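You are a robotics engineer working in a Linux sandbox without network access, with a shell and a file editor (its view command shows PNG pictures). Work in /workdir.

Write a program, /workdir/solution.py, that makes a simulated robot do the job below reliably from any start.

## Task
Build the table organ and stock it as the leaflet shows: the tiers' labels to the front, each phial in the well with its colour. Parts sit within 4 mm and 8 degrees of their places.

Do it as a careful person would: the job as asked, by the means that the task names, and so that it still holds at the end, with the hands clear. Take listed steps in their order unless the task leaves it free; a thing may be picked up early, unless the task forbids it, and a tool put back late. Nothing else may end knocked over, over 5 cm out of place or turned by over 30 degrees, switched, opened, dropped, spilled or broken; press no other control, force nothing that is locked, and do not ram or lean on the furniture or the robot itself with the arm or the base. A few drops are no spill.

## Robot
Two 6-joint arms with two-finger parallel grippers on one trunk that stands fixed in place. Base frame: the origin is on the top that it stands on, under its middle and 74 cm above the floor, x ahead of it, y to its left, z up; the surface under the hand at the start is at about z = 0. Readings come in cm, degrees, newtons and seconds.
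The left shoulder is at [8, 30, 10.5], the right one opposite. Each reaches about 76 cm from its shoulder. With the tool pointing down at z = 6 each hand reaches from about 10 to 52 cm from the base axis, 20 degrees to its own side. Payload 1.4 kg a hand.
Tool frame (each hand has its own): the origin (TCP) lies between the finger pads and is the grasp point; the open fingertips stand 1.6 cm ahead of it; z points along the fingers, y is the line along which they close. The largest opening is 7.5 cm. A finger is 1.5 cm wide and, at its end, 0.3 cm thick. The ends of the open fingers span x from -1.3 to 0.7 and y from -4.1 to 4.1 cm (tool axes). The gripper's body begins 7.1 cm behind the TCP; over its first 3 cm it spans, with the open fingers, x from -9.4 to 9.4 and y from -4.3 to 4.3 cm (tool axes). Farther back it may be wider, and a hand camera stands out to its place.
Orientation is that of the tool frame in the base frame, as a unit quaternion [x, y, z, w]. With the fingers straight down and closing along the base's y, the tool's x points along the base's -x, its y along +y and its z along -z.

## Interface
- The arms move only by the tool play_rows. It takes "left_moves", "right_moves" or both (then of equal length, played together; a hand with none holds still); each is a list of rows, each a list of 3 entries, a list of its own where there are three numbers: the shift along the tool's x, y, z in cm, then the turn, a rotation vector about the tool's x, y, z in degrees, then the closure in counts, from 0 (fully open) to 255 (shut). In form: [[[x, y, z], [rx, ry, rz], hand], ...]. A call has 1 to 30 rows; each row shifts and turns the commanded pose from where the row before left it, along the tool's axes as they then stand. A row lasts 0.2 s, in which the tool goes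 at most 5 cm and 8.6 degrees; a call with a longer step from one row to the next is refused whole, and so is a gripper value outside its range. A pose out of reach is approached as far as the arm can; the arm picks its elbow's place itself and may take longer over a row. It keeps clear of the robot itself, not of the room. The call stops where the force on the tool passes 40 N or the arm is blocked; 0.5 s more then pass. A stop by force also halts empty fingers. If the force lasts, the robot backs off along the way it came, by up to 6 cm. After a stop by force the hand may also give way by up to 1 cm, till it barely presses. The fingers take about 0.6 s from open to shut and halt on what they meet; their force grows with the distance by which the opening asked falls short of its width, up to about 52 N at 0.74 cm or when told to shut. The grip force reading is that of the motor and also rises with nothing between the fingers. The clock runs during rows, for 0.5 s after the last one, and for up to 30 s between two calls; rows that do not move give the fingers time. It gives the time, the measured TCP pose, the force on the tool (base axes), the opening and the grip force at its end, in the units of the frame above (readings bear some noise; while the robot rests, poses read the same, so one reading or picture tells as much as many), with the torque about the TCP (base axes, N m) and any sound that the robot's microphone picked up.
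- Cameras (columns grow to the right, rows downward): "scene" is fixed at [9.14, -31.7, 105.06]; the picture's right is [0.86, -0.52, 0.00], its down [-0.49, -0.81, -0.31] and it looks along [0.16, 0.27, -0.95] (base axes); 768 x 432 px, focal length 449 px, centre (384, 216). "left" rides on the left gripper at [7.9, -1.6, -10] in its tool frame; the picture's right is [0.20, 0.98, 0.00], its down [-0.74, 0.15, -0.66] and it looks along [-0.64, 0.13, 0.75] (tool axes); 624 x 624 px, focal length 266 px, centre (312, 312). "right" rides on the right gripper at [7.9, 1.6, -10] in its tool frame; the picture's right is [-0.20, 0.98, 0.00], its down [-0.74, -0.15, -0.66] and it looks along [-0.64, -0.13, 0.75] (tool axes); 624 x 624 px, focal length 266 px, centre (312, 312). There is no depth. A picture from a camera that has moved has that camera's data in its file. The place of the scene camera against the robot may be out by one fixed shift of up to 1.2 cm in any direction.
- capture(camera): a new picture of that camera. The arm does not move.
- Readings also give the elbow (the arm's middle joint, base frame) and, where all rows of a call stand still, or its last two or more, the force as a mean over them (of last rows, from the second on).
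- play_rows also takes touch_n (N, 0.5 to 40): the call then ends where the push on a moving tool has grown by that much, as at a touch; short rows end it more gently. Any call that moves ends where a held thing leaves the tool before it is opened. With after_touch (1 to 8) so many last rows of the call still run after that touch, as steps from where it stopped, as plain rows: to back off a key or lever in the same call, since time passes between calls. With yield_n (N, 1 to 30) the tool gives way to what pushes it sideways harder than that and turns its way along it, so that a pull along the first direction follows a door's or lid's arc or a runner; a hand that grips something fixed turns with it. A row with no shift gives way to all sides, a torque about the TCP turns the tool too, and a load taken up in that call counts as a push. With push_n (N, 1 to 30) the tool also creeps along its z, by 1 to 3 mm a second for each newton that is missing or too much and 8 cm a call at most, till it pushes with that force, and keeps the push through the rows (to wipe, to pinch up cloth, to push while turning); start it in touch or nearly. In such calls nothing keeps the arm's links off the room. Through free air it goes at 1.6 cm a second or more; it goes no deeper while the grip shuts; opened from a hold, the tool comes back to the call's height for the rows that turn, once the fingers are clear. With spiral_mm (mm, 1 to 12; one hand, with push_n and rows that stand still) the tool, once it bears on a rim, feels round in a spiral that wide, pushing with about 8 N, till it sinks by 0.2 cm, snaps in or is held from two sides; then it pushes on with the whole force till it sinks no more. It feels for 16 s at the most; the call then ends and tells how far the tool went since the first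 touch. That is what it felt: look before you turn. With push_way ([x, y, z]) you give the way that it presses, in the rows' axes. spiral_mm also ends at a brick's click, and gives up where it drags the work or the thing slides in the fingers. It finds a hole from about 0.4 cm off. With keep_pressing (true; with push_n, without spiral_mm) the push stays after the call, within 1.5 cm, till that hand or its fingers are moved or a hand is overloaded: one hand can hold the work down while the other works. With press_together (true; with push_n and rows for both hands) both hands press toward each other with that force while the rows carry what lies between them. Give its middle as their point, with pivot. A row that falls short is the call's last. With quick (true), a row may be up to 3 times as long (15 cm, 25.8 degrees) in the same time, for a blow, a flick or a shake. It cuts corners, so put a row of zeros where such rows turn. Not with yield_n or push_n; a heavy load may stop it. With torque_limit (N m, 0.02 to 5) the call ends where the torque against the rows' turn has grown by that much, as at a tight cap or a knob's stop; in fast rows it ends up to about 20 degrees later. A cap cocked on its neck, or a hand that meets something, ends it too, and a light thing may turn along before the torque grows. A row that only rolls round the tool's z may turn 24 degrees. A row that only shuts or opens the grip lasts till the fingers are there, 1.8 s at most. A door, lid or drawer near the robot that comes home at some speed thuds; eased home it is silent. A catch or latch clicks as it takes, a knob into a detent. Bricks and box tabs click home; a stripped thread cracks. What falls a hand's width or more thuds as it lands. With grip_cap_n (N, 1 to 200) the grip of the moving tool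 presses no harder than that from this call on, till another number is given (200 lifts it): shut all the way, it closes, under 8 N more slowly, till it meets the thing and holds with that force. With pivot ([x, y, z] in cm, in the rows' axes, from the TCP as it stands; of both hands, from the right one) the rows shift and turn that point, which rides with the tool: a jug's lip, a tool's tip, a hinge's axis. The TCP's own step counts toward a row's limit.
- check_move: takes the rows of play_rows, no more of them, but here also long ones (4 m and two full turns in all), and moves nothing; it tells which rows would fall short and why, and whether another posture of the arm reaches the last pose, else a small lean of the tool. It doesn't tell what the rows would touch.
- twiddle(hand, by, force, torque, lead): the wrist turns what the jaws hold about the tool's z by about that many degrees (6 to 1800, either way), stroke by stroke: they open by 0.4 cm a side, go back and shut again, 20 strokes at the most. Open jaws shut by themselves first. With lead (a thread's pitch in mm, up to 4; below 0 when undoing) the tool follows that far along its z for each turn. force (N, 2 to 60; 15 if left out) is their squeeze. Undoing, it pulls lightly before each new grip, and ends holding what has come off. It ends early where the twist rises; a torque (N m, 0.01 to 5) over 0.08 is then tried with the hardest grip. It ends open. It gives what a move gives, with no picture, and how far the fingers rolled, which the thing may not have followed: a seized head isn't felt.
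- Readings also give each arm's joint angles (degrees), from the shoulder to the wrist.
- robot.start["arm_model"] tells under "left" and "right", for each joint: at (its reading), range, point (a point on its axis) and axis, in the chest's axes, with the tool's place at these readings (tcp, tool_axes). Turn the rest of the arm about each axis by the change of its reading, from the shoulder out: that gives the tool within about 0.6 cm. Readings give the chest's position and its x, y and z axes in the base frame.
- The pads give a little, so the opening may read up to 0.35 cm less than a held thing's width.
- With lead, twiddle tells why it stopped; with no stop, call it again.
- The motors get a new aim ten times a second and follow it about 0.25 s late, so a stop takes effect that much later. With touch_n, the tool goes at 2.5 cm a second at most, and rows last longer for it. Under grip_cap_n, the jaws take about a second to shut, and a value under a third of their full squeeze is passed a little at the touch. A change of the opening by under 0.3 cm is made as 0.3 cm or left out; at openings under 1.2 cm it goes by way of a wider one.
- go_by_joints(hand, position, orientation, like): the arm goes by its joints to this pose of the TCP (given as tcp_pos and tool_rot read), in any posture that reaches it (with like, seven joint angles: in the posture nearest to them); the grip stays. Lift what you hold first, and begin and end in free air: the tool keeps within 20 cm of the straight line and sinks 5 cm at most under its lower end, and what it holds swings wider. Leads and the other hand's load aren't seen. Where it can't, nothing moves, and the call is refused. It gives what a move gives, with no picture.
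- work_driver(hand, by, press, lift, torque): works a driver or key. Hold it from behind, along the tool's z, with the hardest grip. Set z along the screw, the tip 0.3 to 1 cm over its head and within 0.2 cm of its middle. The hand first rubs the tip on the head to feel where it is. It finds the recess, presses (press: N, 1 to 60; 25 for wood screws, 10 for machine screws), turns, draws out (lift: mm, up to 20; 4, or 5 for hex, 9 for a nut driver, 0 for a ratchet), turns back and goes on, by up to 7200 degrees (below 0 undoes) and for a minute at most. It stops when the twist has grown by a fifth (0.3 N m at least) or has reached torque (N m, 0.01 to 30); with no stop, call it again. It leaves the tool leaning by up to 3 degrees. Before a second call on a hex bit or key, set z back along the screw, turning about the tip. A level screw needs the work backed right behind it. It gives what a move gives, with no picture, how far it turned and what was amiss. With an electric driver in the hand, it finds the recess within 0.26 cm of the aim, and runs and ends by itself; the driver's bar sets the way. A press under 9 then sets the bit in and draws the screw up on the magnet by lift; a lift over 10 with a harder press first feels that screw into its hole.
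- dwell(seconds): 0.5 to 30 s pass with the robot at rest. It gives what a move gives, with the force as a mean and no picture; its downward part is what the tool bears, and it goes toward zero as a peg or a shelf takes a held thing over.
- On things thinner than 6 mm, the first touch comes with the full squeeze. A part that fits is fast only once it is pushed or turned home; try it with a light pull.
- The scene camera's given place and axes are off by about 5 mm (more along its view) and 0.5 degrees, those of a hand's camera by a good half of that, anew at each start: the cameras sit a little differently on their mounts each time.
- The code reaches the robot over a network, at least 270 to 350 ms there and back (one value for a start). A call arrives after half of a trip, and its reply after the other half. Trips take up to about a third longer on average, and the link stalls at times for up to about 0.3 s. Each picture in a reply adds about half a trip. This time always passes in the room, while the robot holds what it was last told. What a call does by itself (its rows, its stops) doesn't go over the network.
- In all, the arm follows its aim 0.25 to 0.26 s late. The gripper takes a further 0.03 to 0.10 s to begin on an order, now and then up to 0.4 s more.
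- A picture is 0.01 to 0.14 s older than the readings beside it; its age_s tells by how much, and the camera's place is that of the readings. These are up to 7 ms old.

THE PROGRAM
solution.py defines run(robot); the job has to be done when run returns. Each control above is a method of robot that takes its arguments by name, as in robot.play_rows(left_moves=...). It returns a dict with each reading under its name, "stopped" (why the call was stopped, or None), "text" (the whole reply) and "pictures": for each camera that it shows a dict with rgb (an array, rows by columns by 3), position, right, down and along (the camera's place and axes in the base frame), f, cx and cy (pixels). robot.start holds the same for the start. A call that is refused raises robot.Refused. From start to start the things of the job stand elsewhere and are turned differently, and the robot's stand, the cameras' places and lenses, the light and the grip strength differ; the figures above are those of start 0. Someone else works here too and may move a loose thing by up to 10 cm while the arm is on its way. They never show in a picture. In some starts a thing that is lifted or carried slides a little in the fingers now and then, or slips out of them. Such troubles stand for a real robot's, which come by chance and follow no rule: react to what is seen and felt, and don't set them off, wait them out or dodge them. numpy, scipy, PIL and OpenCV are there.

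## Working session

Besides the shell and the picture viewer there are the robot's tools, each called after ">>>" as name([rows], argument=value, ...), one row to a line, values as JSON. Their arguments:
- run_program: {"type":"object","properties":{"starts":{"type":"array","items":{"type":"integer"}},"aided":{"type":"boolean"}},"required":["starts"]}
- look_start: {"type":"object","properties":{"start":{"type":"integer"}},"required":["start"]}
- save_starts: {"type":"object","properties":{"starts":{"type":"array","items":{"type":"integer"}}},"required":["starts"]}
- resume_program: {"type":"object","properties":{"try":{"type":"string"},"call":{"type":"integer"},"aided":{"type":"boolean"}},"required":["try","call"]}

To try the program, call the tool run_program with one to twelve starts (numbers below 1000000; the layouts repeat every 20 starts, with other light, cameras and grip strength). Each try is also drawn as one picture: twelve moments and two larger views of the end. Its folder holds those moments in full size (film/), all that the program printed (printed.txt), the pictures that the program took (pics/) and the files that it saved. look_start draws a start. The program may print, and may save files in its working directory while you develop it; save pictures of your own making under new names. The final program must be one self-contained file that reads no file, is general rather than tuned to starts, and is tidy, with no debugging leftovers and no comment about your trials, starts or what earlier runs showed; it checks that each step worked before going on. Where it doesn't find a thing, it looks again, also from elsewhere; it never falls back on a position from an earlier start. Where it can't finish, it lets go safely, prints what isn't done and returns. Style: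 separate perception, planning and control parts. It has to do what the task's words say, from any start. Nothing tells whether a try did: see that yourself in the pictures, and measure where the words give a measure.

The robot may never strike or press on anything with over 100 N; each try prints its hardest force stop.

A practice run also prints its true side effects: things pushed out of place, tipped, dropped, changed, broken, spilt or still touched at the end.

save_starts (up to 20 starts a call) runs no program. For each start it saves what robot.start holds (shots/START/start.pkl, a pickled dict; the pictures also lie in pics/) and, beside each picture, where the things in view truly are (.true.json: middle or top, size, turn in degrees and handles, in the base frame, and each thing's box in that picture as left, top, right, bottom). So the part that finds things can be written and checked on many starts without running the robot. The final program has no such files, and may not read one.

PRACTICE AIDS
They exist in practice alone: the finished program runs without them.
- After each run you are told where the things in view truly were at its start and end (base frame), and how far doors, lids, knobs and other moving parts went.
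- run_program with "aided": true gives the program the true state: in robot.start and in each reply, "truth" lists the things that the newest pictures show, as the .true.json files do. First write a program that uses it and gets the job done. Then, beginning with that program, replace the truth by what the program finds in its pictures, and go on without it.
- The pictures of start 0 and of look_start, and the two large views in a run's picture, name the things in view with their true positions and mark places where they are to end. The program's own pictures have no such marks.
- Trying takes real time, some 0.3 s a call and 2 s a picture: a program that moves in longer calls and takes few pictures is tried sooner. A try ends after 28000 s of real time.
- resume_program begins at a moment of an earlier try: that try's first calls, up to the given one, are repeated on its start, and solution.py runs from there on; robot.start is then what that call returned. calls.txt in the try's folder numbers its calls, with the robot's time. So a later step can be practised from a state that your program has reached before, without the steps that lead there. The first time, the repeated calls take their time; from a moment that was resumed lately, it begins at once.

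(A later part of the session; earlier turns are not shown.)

>>> run_program(starts=[180,181,182,183,184,185,186,187,188,190,191,194])

```text
start 180: the program ran to its end; ended at 900 s after 507 calls; force stops 0; side effects: none; picture: runs/047_start180/film.png
truly, at the start (base frame, cm): stepped organ side middle [34.5, 5.5, 8.7], turned -90.0 degrees; stepped organ side middle [34.5, 10.0, 8.7], turned -90.0 degrees; organ crest board middle [34.5, -23.5, 3.4], turned 0.0 degrees; base note tier middle [34.5, -37.3, 2.1], turned -180.0 degrees; brown capped phial middle [31.2, 22.0, 4.2], turned -90.0 degrees; blue capped phial middle [37.4, 28.0, 4.2], turned -90.0 degrees; red capped phial middle [24.8, 17.9, 4.2], turned -90.0 degrees; heart note tier middle [34.5, -45.1, 2.1], turned -180.0 degrees; pink capped phial middle [35.7, 16.6, 4.2], turned -45.0 degrees; purple capped phial middle [24.5, 29.3, 4.2], turned 31.0 degrees; white capped phial middle [31.2, 16.0, 4.2], turned -90.0 degrees; head note tier middle [34.5, -29.5, 2.1], turned -180.0 degrees; yellow capped phial middle [37.4, 22.0, 4.2], turned -90.0 degrees; orange capped phial middle [25.0, 22.0, 4.2], turned -90.0 degrees; green capped phial middle [31.2, 28.0, 4.2], turned -90.0 degrees; china blotter pot middle [46.3, 20.1, 4.3], turned 162.0 degrees
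truly, at the end (base frame, cm): stepped organ side middle [35.5, -17.8, 10.3], turned -90.0 degrees; stepped organ side middle [35.5, -0.2, 10.3], turned -90.0 degrees; organ crest board middle [42.9, -8.9, 17.5], turned 90.0 degrees; base note tier middle [29.4, -9.1, 6.1], turned -90.0 degrees; brown capped phial middle [29.4, -4.1, 8.7], turned -93.0 degrees; blue capped phial middle [29.5, -9.0, 8.7], turned -105.0 degrees; red capped phial middle [29.5, -14.1, 8.7], turned -141.0 degrees; heart note tier middle [34.3, -9.1, 8.7], turned -90.0 degrees; pink capped phial middle [34.3, -4.1, 11.3], turned -36.0 degrees; purple capped phial middle [34.3, -9.1, 11.3], turned -20.0 degrees; white capped phial middle [34.3, -14.1, 11.3], turned -105.0 degrees; head note tier middle [39.4, -9.1, 11.3], turned -90.0 degrees; yellow capped phial middle [39.4, -4.1, 13.9], turned -90.0 degrees; orange capped phial middle [39.4, -9.1, 13.9], turned -173.0 degrees; green capped phial middle [39.5, -14.1, 13.9], turned -132.0 degrees; china blotter pot middle [24.3, -9.1, 5.9], turned 170.0 degrees
The organ is built and stocked.

start 181: the program ran to its end; ended at 915 s after 525 calls; force stops 0; side effects: none; picture: runs/047_start181/film.png
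truly, at the start (base frame, cm): stepped organ side middle [34.5, 5.5, 8.7], turned -90.0 degrees; stepped organ side middle [34.5, 10.0, 8.7], turned -90.0 degrees; organ crest board middle [34.5, -23.5, 3.4], turned 0.0 degrees; base note tier middle [34.5, -37.3, 2.1], turned -180.0 degrees; brown capped phial middle [32.9, 20.4, 4.2], turned 87.0 degrees; blue capped phial middle [37.4, 28.0, 4.2], turned -90.0 degrees; heart note tier middle [34.5, -45.1, 2.1], turned -180.0 degrees; pink capped phial middle [37.4, 16.0, 4.2], turned -90.0 degrees; purple capped phial middle [25.0, 28.0, 4.2], turned -90.0 degrees; white capped phial middle [31.2, 16.0, 4.2], turned -90.0 degrees; head note tier middle [34.5, -29.5, 2.1], turned -180.0 degrees; yellow capped phial middle [37.4, 22.0, 4.2], turned -90.0 degrees; orange capped phial middle [25.0, 22.0, 4.2], turned -90.0 degrees; green capped phial middle [31.2, 28.0, 4.2], turned -90.0 degrees; china blotter pot middle [43.2, 25.2, 4.3], turned 11.0 degrees; table organ plinth middle [33.5, -9.0, 2.6], turned -90.0 degrees
truly, at the end (base frame, cm): stepped organ side middle [35.5, -17.8, 10.3], turned -90.0 degrees; stepped organ side middle [35.5, -0.2, 10.3], turned -90.0 degrees; organ crest board middle [42.9, -9.0, 17.5], turned 90.0 degrees; base note tier middle [29.3, -9.0, 6.1], turned -90.0 degrees; brown capped phial middle [29.4, -4.1, 8.7], turned 78.0 degrees; blue capped phial middle [29.4, -9.1, 8.7], turned -111.0 degrees; red capped phial middle [29.4, -14.1, 8.7], turned -140.0 degrees; heart note tier middle [34.3, -9.0, 8.7], turned -89.0 degrees; pink capped phial middle [34.3, -4.0, 11.3], turned -83.0 degrees; purple capped phial middle [34.4, -9.0, 11.3], turned -138.0 degrees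; white capped phial middle [34.4, -14.0, 11.3], turned -142.0 degrees; head note tier middle [39.4, -9.1, 11.3], turned -90.0 degrees; yellow capped phial middle [39.3, -4.1, 13.9], turned -92.0 degrees; orange capped phial middle [39.4, -9.1, 13.9], turned -160.0 degrees; green capped phial middle [39.4, -14.1, 13.9], turned -135.0 degrees; china blotter pot middle [24.3, -9.0, 5.9], turned 4.0 degrees
The organ is built and stocked.

start 182: the program ran to its end; ended at 924 s after 552 calls; force stops 0; side effects: none; picture: runs/047_start182/film.png
truly, at the start (base frame, cm): stepped organ side middle [34.5, 0.5, 8.7], turned -90.0 degrees; stepped organ side middle [34.5, 5.0, 8.7], turned -90.0 degrees; organ crest board middle [48.5, -28.4, 2.2], turned -90.0 degrees; base note tier middle [34.5, -42.3, 2.1], turned -180.0 degrees; brown capped phial middle [31.2, 17.0, 4.2], turned -90.0 degrees; blue capped phial middle [37.4, 23.0, 4.2], turned -90.0 degrees; red capped phial middle [25.0, 11.0, 4.2], turned -90.0 degrees; heart note tier middle [34.5, -50.1, 2.1], turned -180.0 degrees; pink capped phial middle [38.6, 9.3, 4.2], turned -58.0 degrees; purple capped phial middle [25.0, 23.0, 4.2], turned -90.0 degrees; white capped phial middle [31.2, 11.0, 4.2], turned -90.0 degrees; head note tier middle [34.5, -34.5, 2.1], turned -180.0 degrees; yellow capped phial middle [37.4, 18.2, 4.2], turned -134.0 degrees; orange capped phial middle [25.0, 17.0, 4.2], turned -90.0 degrees; green capped phial middle [31.2, 23.0, 4.2], turned -90.0 degrees; china blotter pot middle [44.9, 11.4, 4.3], turned -60.0 degrees
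truly, at the end (base frame, cm): stepped organ side middle [35.5, -22.8, 10.3], turned -90.0 degrees; stepped organ side middle [35.5, -5.2, 10.3], turned -90.0 degrees; organ crest board middle [42.9, -14.0, 17.5], turned -90.0 degrees; base note tier middle [29.4, -14.1, 6.1], turned -90.0 degrees; brown capped phial middle [29.5, -9.2, 8.7], turned -80.0 degrees; blue capped phial middle [29.5, -14.1, 8.7], turned -95.0 degrees; red capped phial middle [29.4, -19.1, 8.7], turned -140.0 degrees; heart note tier middle [34.4, -14.0, 8.7], turned -90.0 degrees; pink capped phial middle [34.4, -9.1, 11.3], turned -39.0 degrees; purple capped phial middle [34.4, -14.0, 11.3], turned -149.0 degrees; white capped phial middle [34.4, -19.1, 11.3], turned -145.0 degrees; head note tier middle [39.4, -14.1, 11.3], turned -90.0 degrees; yellow capped phial middle [39.4, -9.0, 13.9], turned 157.0 degrees; orange capped phial middle [39.4, -14.1, 13.9], turned -147.0 degrees; green capped phial middle [39.4, -19.1, 13.9], turned -54.0 degrees; china blotter pot middle [24.3, -14.1, 5.9], turned -44.0 degrees
The organ is built and stocked.

start 183: the program ran to its end; ended at 930 s after 515 calls; force stops 0; side effects: none; picture: runs/047_start183/film.png
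truly, at the start (base frame, cm): stepped organ side middle [29.5, 0.5, 8.7], turned -90.0 degrees; stepped organ side middle [29.5, 5.0, 8.7], turned -90.0 degrees; organ crest board middle [29.5, -28.5, 3.4], turned 0.0 degrees; base note tier middle [29.5, -42.3, 2.1], turned -180.0 degrees; brown capped phial middle [25.6, 16.1, 4.2], turned 92.0 degrees; blue capped phial middle [32.4, 23.0, 4.2], turned -90.0 degrees; red capped phial middle [20.0, 11.0, 4.2], turned -90.0 degrees; heart note tier middle [29.5, -50.1, 2.1], turned -180.0 degrees; pink capped phial middle [33.0, 10.0, 4.2], turned 4.0 degrees; purple capped phial middle [20.0, 23.0, 4.2], turned -90.0 degrees; white capped phial middle [26.5, 9.9, 4.2], turned 38.0 degrees; head note tier middle [29.5, -34.5, 2.1], turned -180.0 degrees; yellow capped phial middle [32.9, 15.6, 4.2], turned 12.0 degrees; orange capped phial middle [20.0, 17.0, 4.2], turned -90.0 degrees; green capped phial middle [26.2, 23.0, 4.2], turned -90.0 degrees; china blotter pot middle [40.7, 14.1, 4.3], turned -58.0 degrees
truly, at the end (base frame, cm): stepped organ side middle [30.5, -22.8, 10.3], turned -90.0 degrees; stepped organ side middle [30.5, -5.2, 10.3], turned -90.0 degrees; organ crest board middle [37.9, -13.9, 17.5], turned 90.0 degrees; base note tier middle [24.4, -14.0, 6.1], turned -90.0 degrees; brown capped phial middle [24.3, -9.1, 8.7], turned 100.0 degrees; blue capped phial middle [24.4, -14.1, 8.7], turned -94.0 degrees; red capped phial middle [24.5, -19.0, 8.7], turned -144.0 degrees; heart note tier middle [29.3, -14.0, 8.7], turned -90.0 degrees; pink capped phial middle [29.3, -9.0, 11.3], turned 14.0 degrees; purple capped phial middle [29.4, -14.0, 11.3], turned -163.0 degrees; white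 capped phial middle [29.4, -19.0, 11.3], turned -5.0 degrees; head note tier middle [34.4, -14.0, 11.3], turned -90.0 degrees; yellow capped phial middle [34.4, -9.1, 13.9], turned -55.0 degrees; orange capped phial middle [34.4, -14.1, 13.9], turned -162.0 degrees; green capped phial middle [34.4, -19.1, 13.9], turned -53.0 degrees; china blotter pot middle [19.3, -14.1, 5.9], turned -44.0 degrees
Trying again: the base tier isn't where it was
The organ is built and stocked.

start 184: the program ran to its end; ended at 902 s after 528 calls; force stops 0; side effects: none; picture: runs/047_start184/film.png
truly, at the start (base frame, cm): stepped organ side middle [34.5, 5.5, 8.7], turned -90.0 degrees; stepped organ side middle [34.5, 10.0, 8.7], turned -90.0 degrees; organ crest board middle [47.7, -18.3, 3.4], turned -90.0 degrees; base note tier middle [34.5, -37.3, 2.1], turned -180.0 degrees; brown capped phial middle [31.2, 22.0, 4.2], turned -90.0 degrees; blue capped phial middle [37.2, 27.1, 4.2], turned 77.0 degrees; red capped phial middle [25.0, 16.0, 4.2], turned -90.0 degrees; heart note tier middle [34.5, -45.1, 2.1], turned -180.0 degrees; pink capped phial middle [35.9, 15.8, 4.2], turned 79.0 degrees; purple capped phial middle [25.0, 28.0, 4.2], turned -90.0 degrees; white capped phial middle [29.9, 14.4, 4.2], turned -120.0 degrees; head note tier middle [34.5, -29.5, 2.1], turned -180.0 degrees; yellow capped phial middle [37.4, 22.0, 4.2], turned -90.0 degrees; orange capped phial middle [25.0, 22.0, 4.2], turned -90.0 degrees; green capped phial middle [31.2, 28.0, 4.2], turned -90.0 degrees; china blotter pot middle [43.1, 14.3, 4.3], turned 160.0 degrees
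truly, at the end (base frame, cm): stepped organ side middle [35.6, -17.8, 10.3], turned -90.0 degrees; stepped organ side middle [35.5, -0.2, 10.3], turned -90.0 degrees; organ crest board middle [42.9, -9.1, 17.5], turned -90.0 degrees; base note tier middle [29.4, -9.0, 6.1], turned -90.0 degrees; brown capped phial middle [29.5, -4.1, 8.7], turned -95.0 degrees; blue capped phial middle [29.5, -9.1, 8.7], turned 68.0 degrees; red capped phial middle [29.5, -14.0, 8.7], turned -146.0 degrees; heart note tier middle [34.4, -9.0, 8.7], turned -90.0 degrees; pink capped phial middle [34.3, -4.0, 11.3], turned 86.0 degrees; purple capped phial middle [34.5, -9.1, 11.3], turned -128.0 degrees; white capped phial middle [34.5, -14.0, 11.3], turned -175.0 degrees; head note tier middle [39.4, -9.1, 11.3], turned -90.0 degrees; yellow capped phial middle [39.5, -4.1, 13.9], turned -110.0 degrees; orange capped phial middle [39.5, -9.1, 13.9], turned -158.0 degrees; green capped phial middle [39.4, -14.1, 13.9], turned -133.0 degrees; china blotter pot middle [24.3, -9.0, 5.9], turned 177.0 degrees
Trying again: the purple phial has slid in the fingers
The organ is built and stocked.

start 185: the program ran to its end; ended at 915 s after 520 calls; force stops 0; side effects: none; picture: runs/047_start185/film.png
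truly, at the start (base frame, cm): stepped organ side middle [29.5, 0.5, 8.7], turned -90.0 degrees; stepped organ side middle [29.5, 5.0, 8.7], turned -90.0 degrees; organ crest board middle [29.5, -28.5, 3.4], turned 0.0 degrees; base note tier middle [29.5, -42.3, 2.1], turned -180.0 degrees; brown capped phial middle [26.2, 17.0, 4.2], turned -90.0 degrees; blue capped phial middle [32.4, 23.0, 4.2], turned -90.0 degrees; red capped phial middle [20.0, 11.0, 4.2], turned -90.0 degrees; heart note tier middle [33.8, -50.3, 2.1], turned 13.0 degrees; pink capped phial middle [32.4, 11.0, 4.2], turned -90.0 degrees; purple capped phial middle [20.0, 23.0, 4.2], turned -90.0 degrees; white capped phial middle [26.2, 11.0, 4.2], turned -90.0 degrees; head note tier middle [29.5, -34.5, 2.1], turned -180.0 degrees; yellow capped phial middle [32.4, 17.0, 4.2], turned -90.0 degrees; orange capped phial middle [20.0, 17.0, 4.2], turned -90.0 degrees; green capped phial middle [27.5, 22.7, 4.2], turned 147.0 degrees; china blotter pot middle [42.4, 19.2, 4.3], turned 52.0 degrees
truly, at the end (base frame, cm): stepped organ side middle [30.5, -22.8, 10.3], turned -90.0 degrees; stepped organ side middle [30.5, -5.2, 10.3], turned -90.0 degrees; organ crest board middle [38.0, -13.9, 17.5], turned 90.0 degrees; base note tier middle [24.4, -14.0, 6.1], turned -90.0 degrees; brown capped phial middle [24.4, -9.1, 8.7], turned -88.0 degrees; blue capped phial middle [24.5, -14.1, 8.7], turned -101.0 degrees; red capped phial middle [24.5, -19.0, 8.7], turned -147.0 degrees; heart note tier middle [29.4, -14.0, 8.7], turned -90.0 degrees; pink capped phial middle [29.4, -9.0, 11.3], turned -76.0 degrees; purple capped phial middle [29.5, -14.0, 11.3], turned -161.0 degrees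; white capped phial middle [29.5, -19.0, 11.3], turned -148.0 degrees; head note tier middle [34.4, -14.0, 11.3], turned -90.0 degrees; yellow capped phial middle [34.4, -9.1, 13.9], turned -166.0 degrees; orange capped phial middle [34.4, -14.0, 13.9], turned -163.0 degrees; green capped phial middle [34.4, -19.1, 13.9], turned -175.0 degrees; china blotter pot middle [19.3, -14.0, 5.9], turned 49.0 degrees
The organ is built and stocked.

start 186: the program ran to its end; ended at 952 s after 533 calls; force stops 0; side effects: none; picture: runs/047_start186/film.png
truly, at the start (base frame, cm): stepped organ side middle [34.5, 5.5, 8.7], turned -90.0 degrees; stepped organ side middle [34.5, 10.0, 8.7], turned -90.0 degrees; organ crest board middle [34.5, -23.5, 3.4], turned 0.0 degrees; base note tier middle [34.5, -37.3, 2.1], turned -180.0 degrees; brown capped phial middle [31.2, 22.0, 4.2], turned -90.0 degrees; blue capped phial middle [37.4, 28.0, 4.2], turned -90.0 degrees; red capped phial middle [25.0, 16.0, 4.2], turned -90.0 degrees; heart note tier middle [34.5, -45.1, 2.1], turned -180.0 degrees; pink capped phial middle [37.4, 16.0, 4.2], turned -90.0 degrees; purple capped phial middle [25.0, 28.0, 4.2], turned -90.0 degrees; white capped phial middle [31.2, 16.0, 4.2], turned -90.0 degrees; head note tier middle [34.5, -29.5, 2.1], turned -180.0 degrees; yellow capped phial middle [37.4, 22.0, 4.2], turned -90.0 degrees; orange capped phial middle [25.0, 22.0, 4.2], turned -90.0 degrees; green capped phial middle [31.2, 28.0, 4.2], turned -90.0 degrees; china blotter pot middle [42.3, 21.7, 4.3], turned 83.0 degrees
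truly, at the end (base frame, cm): stepped organ side middle [35.5, -17.9, 10.3], turned -90.0 degrees; stepped organ side middle [35.5, -0.2, 10.3], turned -90.0 degrees; organ crest board middle [42.9, -9.0, 17.5], turned 90.0 degrees; base note tier middle [29.3, -9.1, 6.1], turned -90.0 degrees; brown capped phial middle [29.4, -4.2, 8.7], turned -91.0 degrees; blue capped phial middle [29.4, -9.2, 8.7], turned -100.0 degrees; red capped phial middle [29.4, -14.0, 8.7], turned -142.0 degrees; heart note tier middle [34.4, -9.0, 8.7], turned -90.0 degrees; pink capped phial middle [34.4, -4.0, 11.3], turned -83.0 degrees; purple capped phial middle [34.4, -9.1, 11.3], turned -129.0 degrees; white capped phial middle [34.4, -14.0, 11.3], turned -144.0 degrees; head note tier middle [39.4, -9.0, 11.3], turned -90.0 degrees; yellow capped phial middle [39.4, -4.1, 13.9], turned -92.0 degrees; orange capped phial middle [39.4, -9.1, 13.9], turned -157.0 degrees; green capped phial middle [39.4, -14.1, 13.9], turned -131.0 degrees; china blotter pot middle [24.3, -9.0, 5.9], turned 84.0 degrees
The organ is built and stocked.

start 187: the program ran to its end; ended at 919 s after 541 calls; force stops 0; side effects: none; picture: runs/047_start187/film.png
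truly, at the start (base frame, cm): stepped organ side middle [34.5, 10.5, 8.7], turned -90.0 degrees; stepped organ side middle [34.5, 15.0, 8.7], turned -90.0 degrees; organ crest board middle [34.5, -18.5, 3.4], turned 0.0 degrees; base note tier middle [34.5, -32.3, 2.1], turned -180.0 degrees; brown capped phial middle [31.2, 27.0, 4.2], turned -90.0 degrees; blue capped phial middle [37.4, 33.0, 4.2], turned -90.0 degrees; red capped phial middle [26.5, 21.9, 4.2], turned 126.0 degrees; heart note tier middle [33.5, -41.0, 2.1], turned -171.0 degrees; pink capped phial middle [37.4, 21.0, 4.2], turned -90.0 degrees; purple capped phial middle [25.0, 33.0, 4.2], turned -90.0 degrees; white capped phial middle [31.2, 21.0, 4.2], turned -90.0 degrees; head note tier middle [34.5, -24.5, 2.1], turned -180.0 degrees; yellow capped phial middle [36.1, 25.4, 4.2], turned 96.0 degrees; orange capped phial middle [25.0, 27.0, 4.2], turned -90.0 degrees; green capped phial middle [31.2, 33.0, 4.2], turned -90.0 degrees; china blotter pot middle [43.6, 20.8, 4.3], turned 9.0 degrees
truly, at the end (base frame, cm): stepped organ side middle [35.5, -12.8, 10.3], turned -90.0 degrees; stepped organ side middle [35.5, 4.8, 10.3], turned -90.0 degrees; organ crest board middle [42.9, -4.0, 17.5], turned 90.0 degrees; base note tier middle [29.4, -4.0, 6.1], turned -90.0 degrees; brown capped phial middle [29.5, 0.9, 8.7], turned -110.0 degrees; blue capped phial middle [29.5, -4.0, 8.7], turned -110.0 degrees; red capped phial middle [29.5, -9.0, 8.7], turned 75.0 degrees; heart note tier middle [34.3, -4.0, 8.7], turned -90.0 degrees; pink capped phial middle [34.4, 0.9, 11.3], turned -82.0 degrees; purple capped phial middle [34.4, -4.1, 11.3], turned -146.0 degrees; white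 capped phial middle [34.4, -9.1, 11.3], turned -100.0 degrees; head note tier middle [39.3, -4.0, 11.3], turned -90.0 degrees; yellow capped phial middle [39.2, 1.0, 13.9], turned 139.0 degrees; orange capped phial middle [39.3, -4.1, 13.9], turned -40.0 degrees; green capped phial middle [39.4, -9.1, 13.9], turned -102.0 degrees; china blotter pot middle [24.2, -4.1, 5.9], turned 23.0 degrees
The organ is built and stocked.

start 188: the program ran to its end; ended at 1068 s after 651 calls; force stops 0; side effects: none; picture: runs/047_start188/film.png
truly, at the start (base frame, cm): stepped organ side middle [34.5, 5.5, 8.7], turned -90.0 degrees; stepped organ side middle [34.5, 10.0, 8.7], turned -90.0 degrees; organ crest board middle [34.5, -23.5, 3.4], turned 0.0 degrees; base note tier middle [34.5, -37.3, 2.1], turned -180.0 degrees; brown capped phial middle [31.2, 22.0, 4.2], turned -90.0 degrees; blue capped phial middle [37.1, 29.2, 4.2], turned 96.0 degrees; red capped phial middle [25.0, 16.0, 4.2], turned -90.0 degrees; heart note tier middle [38.1, -47.8, 2.1], turned 6.0 degrees; pink capped phial middle [37.4, 16.0, 4.2], turned -90.0 degrees; purple capped phial middle [25.0, 28.0, 4.2], turned -90.0 degrees; white capped phial middle [31.2, 16.0, 4.2], turned -90.0 degrees; head note tier middle [34.5, -29.5, 2.1], turned -180.0 degrees; yellow capped phial middle [37.4, 22.0, 4.2], turned -90.0 degrees; orange capped phial middle [25.0, 22.0, 4.2], turned -90.0 degrees; green capped phial middle [31.2, 28.0, 4.2], turned -90.0 degrees; china blotter pot middle [53.3, 19.3, 1.4], turned -91.0 degrees
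truly, at the end (base frame, cm): stepped organ side middle [35.6, -17.8, 10.3], turned -90.0 degrees; stepped organ side middle [35.5, -0.2, 10.3], turned -90.0 degrees; organ crest board middle [43.0, -8.9, 17.5], turned 90.0 degrees; base note tier middle [29.4, -9.0, 6.1], turned -90.0 degrees; brown capped phial middle [29.5, -4.0, 8.7], turned -86.0 degrees; blue capped phial middle [29.5, -9.0, 8.7], turned 77.0 degrees; red capped phial middle [29.5, -13.9, 8.7], turned -136.0 degrees; heart note tier middle [34.4, -9.1, 8.7], turned -90.0 degrees; pink capped phial middle [34.4, -4.1, 11.3], turned -84.0 degrees; purple capped phial middle [34.5, -9.1, 11.3], turned -130.0 degrees; white capped phial middle [34.5, -14.1, 11.3], turned -145.0 degrees; head note tier middle [39.4, -9.1, 11.3], turned -90.0 degrees; yellow capped phial middle [39.5, -4.1, 13.9], turned -103.0 degrees; orange capped phial middle [39.5, -9.1, 13.9], turned -158.0 degrees; green capped phial middle [39.4, -14.1, 13.9], turned -129.0 degrees; china blotter pot middle [24.3, -9.0, 5.9], turned -116.0 degrees
Trying again: the yellow phial has slid in the fingers
Trying again: the yellow phial doesn't go in
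The organ is built and stocked.

start 190: the program ran to its end; ended at 942 s after 543 calls; force stops 0; side effects: none; picture: runs/047_start190/film.png
truly, at the start (base frame, cm): stepped organ side middle [34.5, 5.5, 8.7], turned -90.0 degrees; stepped organ side middle [34.5, 10.0, 8.7], turned -90.0 degrees; organ crest board middle [34.5, -23.5, 3.4], turned 0.0 degrees; base note tier middle [34.5, -37.3, 2.1], turned -180.0 degrees; brown capped phial middle [31.2, 22.0, 4.2], turned -90.0 degrees; blue capped phial middle [37.4, 28.0, 4.2], turned -90.0 degrees; red capped phial middle [25.7, 17.3, 4.2], turned 90.0 degrees; heart note tier middle [34.5, -45.1, 2.1], turned -180.0 degrees; pink capped phial middle [35.9, 16.0, 4.2], turned -159.0 degrees; purple capped phial middle [25.0, 28.0, 4.2], turned -90.0 degrees; white capped phial middle [31.2, 16.0, 4.2], turned -90.0 degrees; head note tier middle [34.5, -29.5, 2.1], turned -180.0 degrees; yellow capped phial middle [37.4, 22.0, 4.2], turned -90.0 degrees; orange capped phial middle [25.0, 22.0, 4.2], turned -90.0 degrees; green capped phial middle [32.7, 28.2, 4.2], turned -99.0 degrees; china blotter pot middle [42.7, 17.3, 4.3], turned -169.0 degrees
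truly, at the end (base frame, cm): stepped organ side middle [35.5, -17.8, 10.3], turned -90.0 degrees; stepped organ side middle [35.5, -0.2, 10.3], turned -90.0 degrees; organ crest board middle [42.9, -8.9, 17.5], turned 90.0 degrees; base note tier middle [29.4, -9.1, 6.1], turned -90.0 degrees; brown capped phial middle [29.5, -4.1, 8.7], turned -84.0 degrees; blue capped phial middle [29.5, -9.2, 8.7], turned -105.0 degrees; red capped phial middle [29.4, -14.1, 8.7], turned 43.0 degrees; heart note tier middle [34.4, -9.0, 8.7], turned -90.0 degrees; pink capped phial middle [34.4, -4.1, 11.3], turned -147.0 degrees; purple capped phial middle [34.4, -9.1, 11.3], turned -129.0 degrees; white capped phial middle [34.4, -14.0, 11.3], turned -92.0 degrees; head note tier middle [39.4, -9.1, 11.3], turned -90.0 degrees; yellow capped phial middle [39.4, -4.0, 13.9], turned -93.0 degrees; orange capped phial middle [39.4, -9.0, 13.9], turned -169.0 degrees; green capped phial middle [39.5, -14.1, 13.9], turned -114.0 degrees; china blotter pot middle [24.3, -9.1, 5.9], turned -155.0 degrees
The organ is built and stocked.

start 191: the program ran to its end; ended at 1053 s after 595 calls; force stops 0; side effects: none; picture: runs/047_start191/film.png
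truly, at the start (base frame, cm): stepped organ side middle [34.5, 5.5, 8.7], turned -90.0 degrees; stepped organ side middle [34.5, 10.0, 8.7], turned -90.0 degrees; organ crest board middle [47.3, -3.8, 3.4], turned 89.0 degrees; base note tier middle [34.5, -37.3, 2.1], turned -180.0 degrees; brown capped phial middle [30.9, 20.9, 4.2], turned -10.0 degrees; blue capped phial middle [37.4, 28.0, 4.2], turned -90.0 degrees; red capped phial middle [25.0, 16.0, 4.2], turned -90.0 degrees; heart note tier middle [38.8, -47.9, 2.1], turned 179.0 degrees; pink capped phial middle [37.4, 16.0, 4.2], turned -90.0 degrees; purple capped phial middle [25.0, 28.0, 4.2], turned -90.0 degrees; white capped phial middle [32.3, 14.8, 4.2], turned -67.0 degrees; head note tier middle [34.5, -29.5, 2.1], turned -180.0 degrees; yellow capped phial middle [37.4, 22.0, 4.2], turned -90.0 degrees; orange capped phial middle [23.8, 22.7, 4.2], turned -169.0 degrees; green capped phial middle [31.2, 28.0, 4.2], turned -90.0 degrees; china blotter pot middle [53.4, 16.5, 1.4], turned -89.0 degrees
truly, at the end (base frame, cm): stepped organ side middle [35.5, -17.8, 10.3], turned -90.0 degrees; stepped organ side middle [35.5, -0.2, 10.3], turned -90.0 degrees; organ crest board middle [43.0, -9.1, 17.5], turned 90.0 degrees; base note tier middle [29.4, -9.1, 6.1], turned -90.0 degrees; brown capped phial middle [29.4, -4.1, 8.7], turned -6.0 degrees; blue capped phial middle [29.5, -9.0, 8.7], turned -98.0 degrees; red capped phial middle [29.5, -14.0, 8.7], turned -144.0 degrees; heart note tier middle [34.3, -9.0, 8.7], turned -90.0 degrees; pink capped phial middle [34.3, -4.0, 11.3], turned -83.0 degrees; purple capped phial middle [34.4, -9.1, 11.3], turned -135.0 degrees;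 white capped phial middle [34.4, -14.0, 11.3], turned -106.0 degrees; head note tier middle [39.4, -9.1, 11.3], turned -90.0 degrees; yellow capped phial middle [39.4, -4.1, 13.9], turned -91.0 degrees; orange capped phial middle [39.5, -9.1, 13.9], turned 120.0 degrees; green capped phial middle [39.3, -14.1, 13.9], turned -48.0 degrees; china blotter pot middle [24.3, -9.0, 5.9], turned 127.0 degrees
The organ is built and stocked.

start 194: the program ran to its end; ended at 1001 s after 591 calls; force stops 0; side effects: none; picture: runs/047_start194/film.png
truly, at the start (base frame, cm): stepped organ side middle [34.5, 0.5, 8.7], turned -90.0 degrees; stepped organ side middle [34.5, 5.0, 8.7], turned -90.0 degrees; organ crest board middle [34.5, -28.5, 3.4], turned 0.0 degrees; base note tier middle [34.5, -42.3, 2.1], turned -180.0 degrees; brown capped phial middle [31.2, 17.0, 4.2], turned -90.0 degrees; blue capped phial middle [37.4, 23.0, 4.2], turned -90.0 degrees; red capped phial middle [25.0, 11.0, 4.2], turned -90.0 degrees; heart note tier middle [39.3, -51.6, 2.1], turned 13.0 degrees; pink capped phial middle [37.4, 11.0, 4.2], turned -90.0 degrees; purple capped phial middle [24.6, 21.1, 4.2], turned -7.0 degrees; white capped phial middle [31.2, 11.0, 4.2], turned -90.0 degrees; head note tier middle [34.5, -34.5, 2.1], turned -180.0 degrees; yellow capped phial middle [37.4, 17.0, 4.2], turned -90.0 degrees; orange capped phial middle [25.0, 17.0, 4.2], turned -90.0 degrees; green capped phial middle [31.2, 23.0, 4.2], turned -90.0 degrees; china blotter pot middle [47.1, 17.8, 4.3], turned 158.0 degrees
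truly, at the end (base frame, cm): stepped organ side middle [35.6, -22.8, 10.3], turned -90.0 degrees; stepped organ side middle [35.5, -5.2, 10.3], turned -90.0 degrees; organ crest board middle [42.9, -14.0, 17.5], turned 90.0 degrees; base note tier middle [29.4, -14.0, 6.1], turned -90.0 degrees; brown capped phial middle [29.4, -8.9, 8.7], turned -76.0 degrees; blue capped phial middle [29.5, -14.0, 8.7], turned -96.0 degrees; red capped phial middle [29.4, -19.0, 8.7], turned -140.0 degrees; heart note tier middle [34.4, -14.0, 8.7], turned -90.0 degrees; pink capped phial middle [34.4, -9.1, 11.3], turned -79.0 degrees; purple capped phial middle [34.5, -14.0, 11.3], turned -76.0 degrees; white capped phial middle [34.5, -18.9, 11.3], turned -146.0 degrees; head note tier middle [39.4, -14.0, 11.3], turned -90.0 degrees; yellow capped phial middle [39.4, -9.0, 13.9], turned -106.0 degrees; orange capped phial middle [39.5, -14.1, 13.9], turned -154.0 degrees; green capped phial middle [39.5, -19.1, 13.9], turned -90.0 degrees; china blotter pot middle [24.3, -14.0, 5.9], turned 159.0 degrees
Trying again: the heart tier isn't where it was
Trying again: the brown phial has slid in the fingers
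The organ is built and stocked.
```

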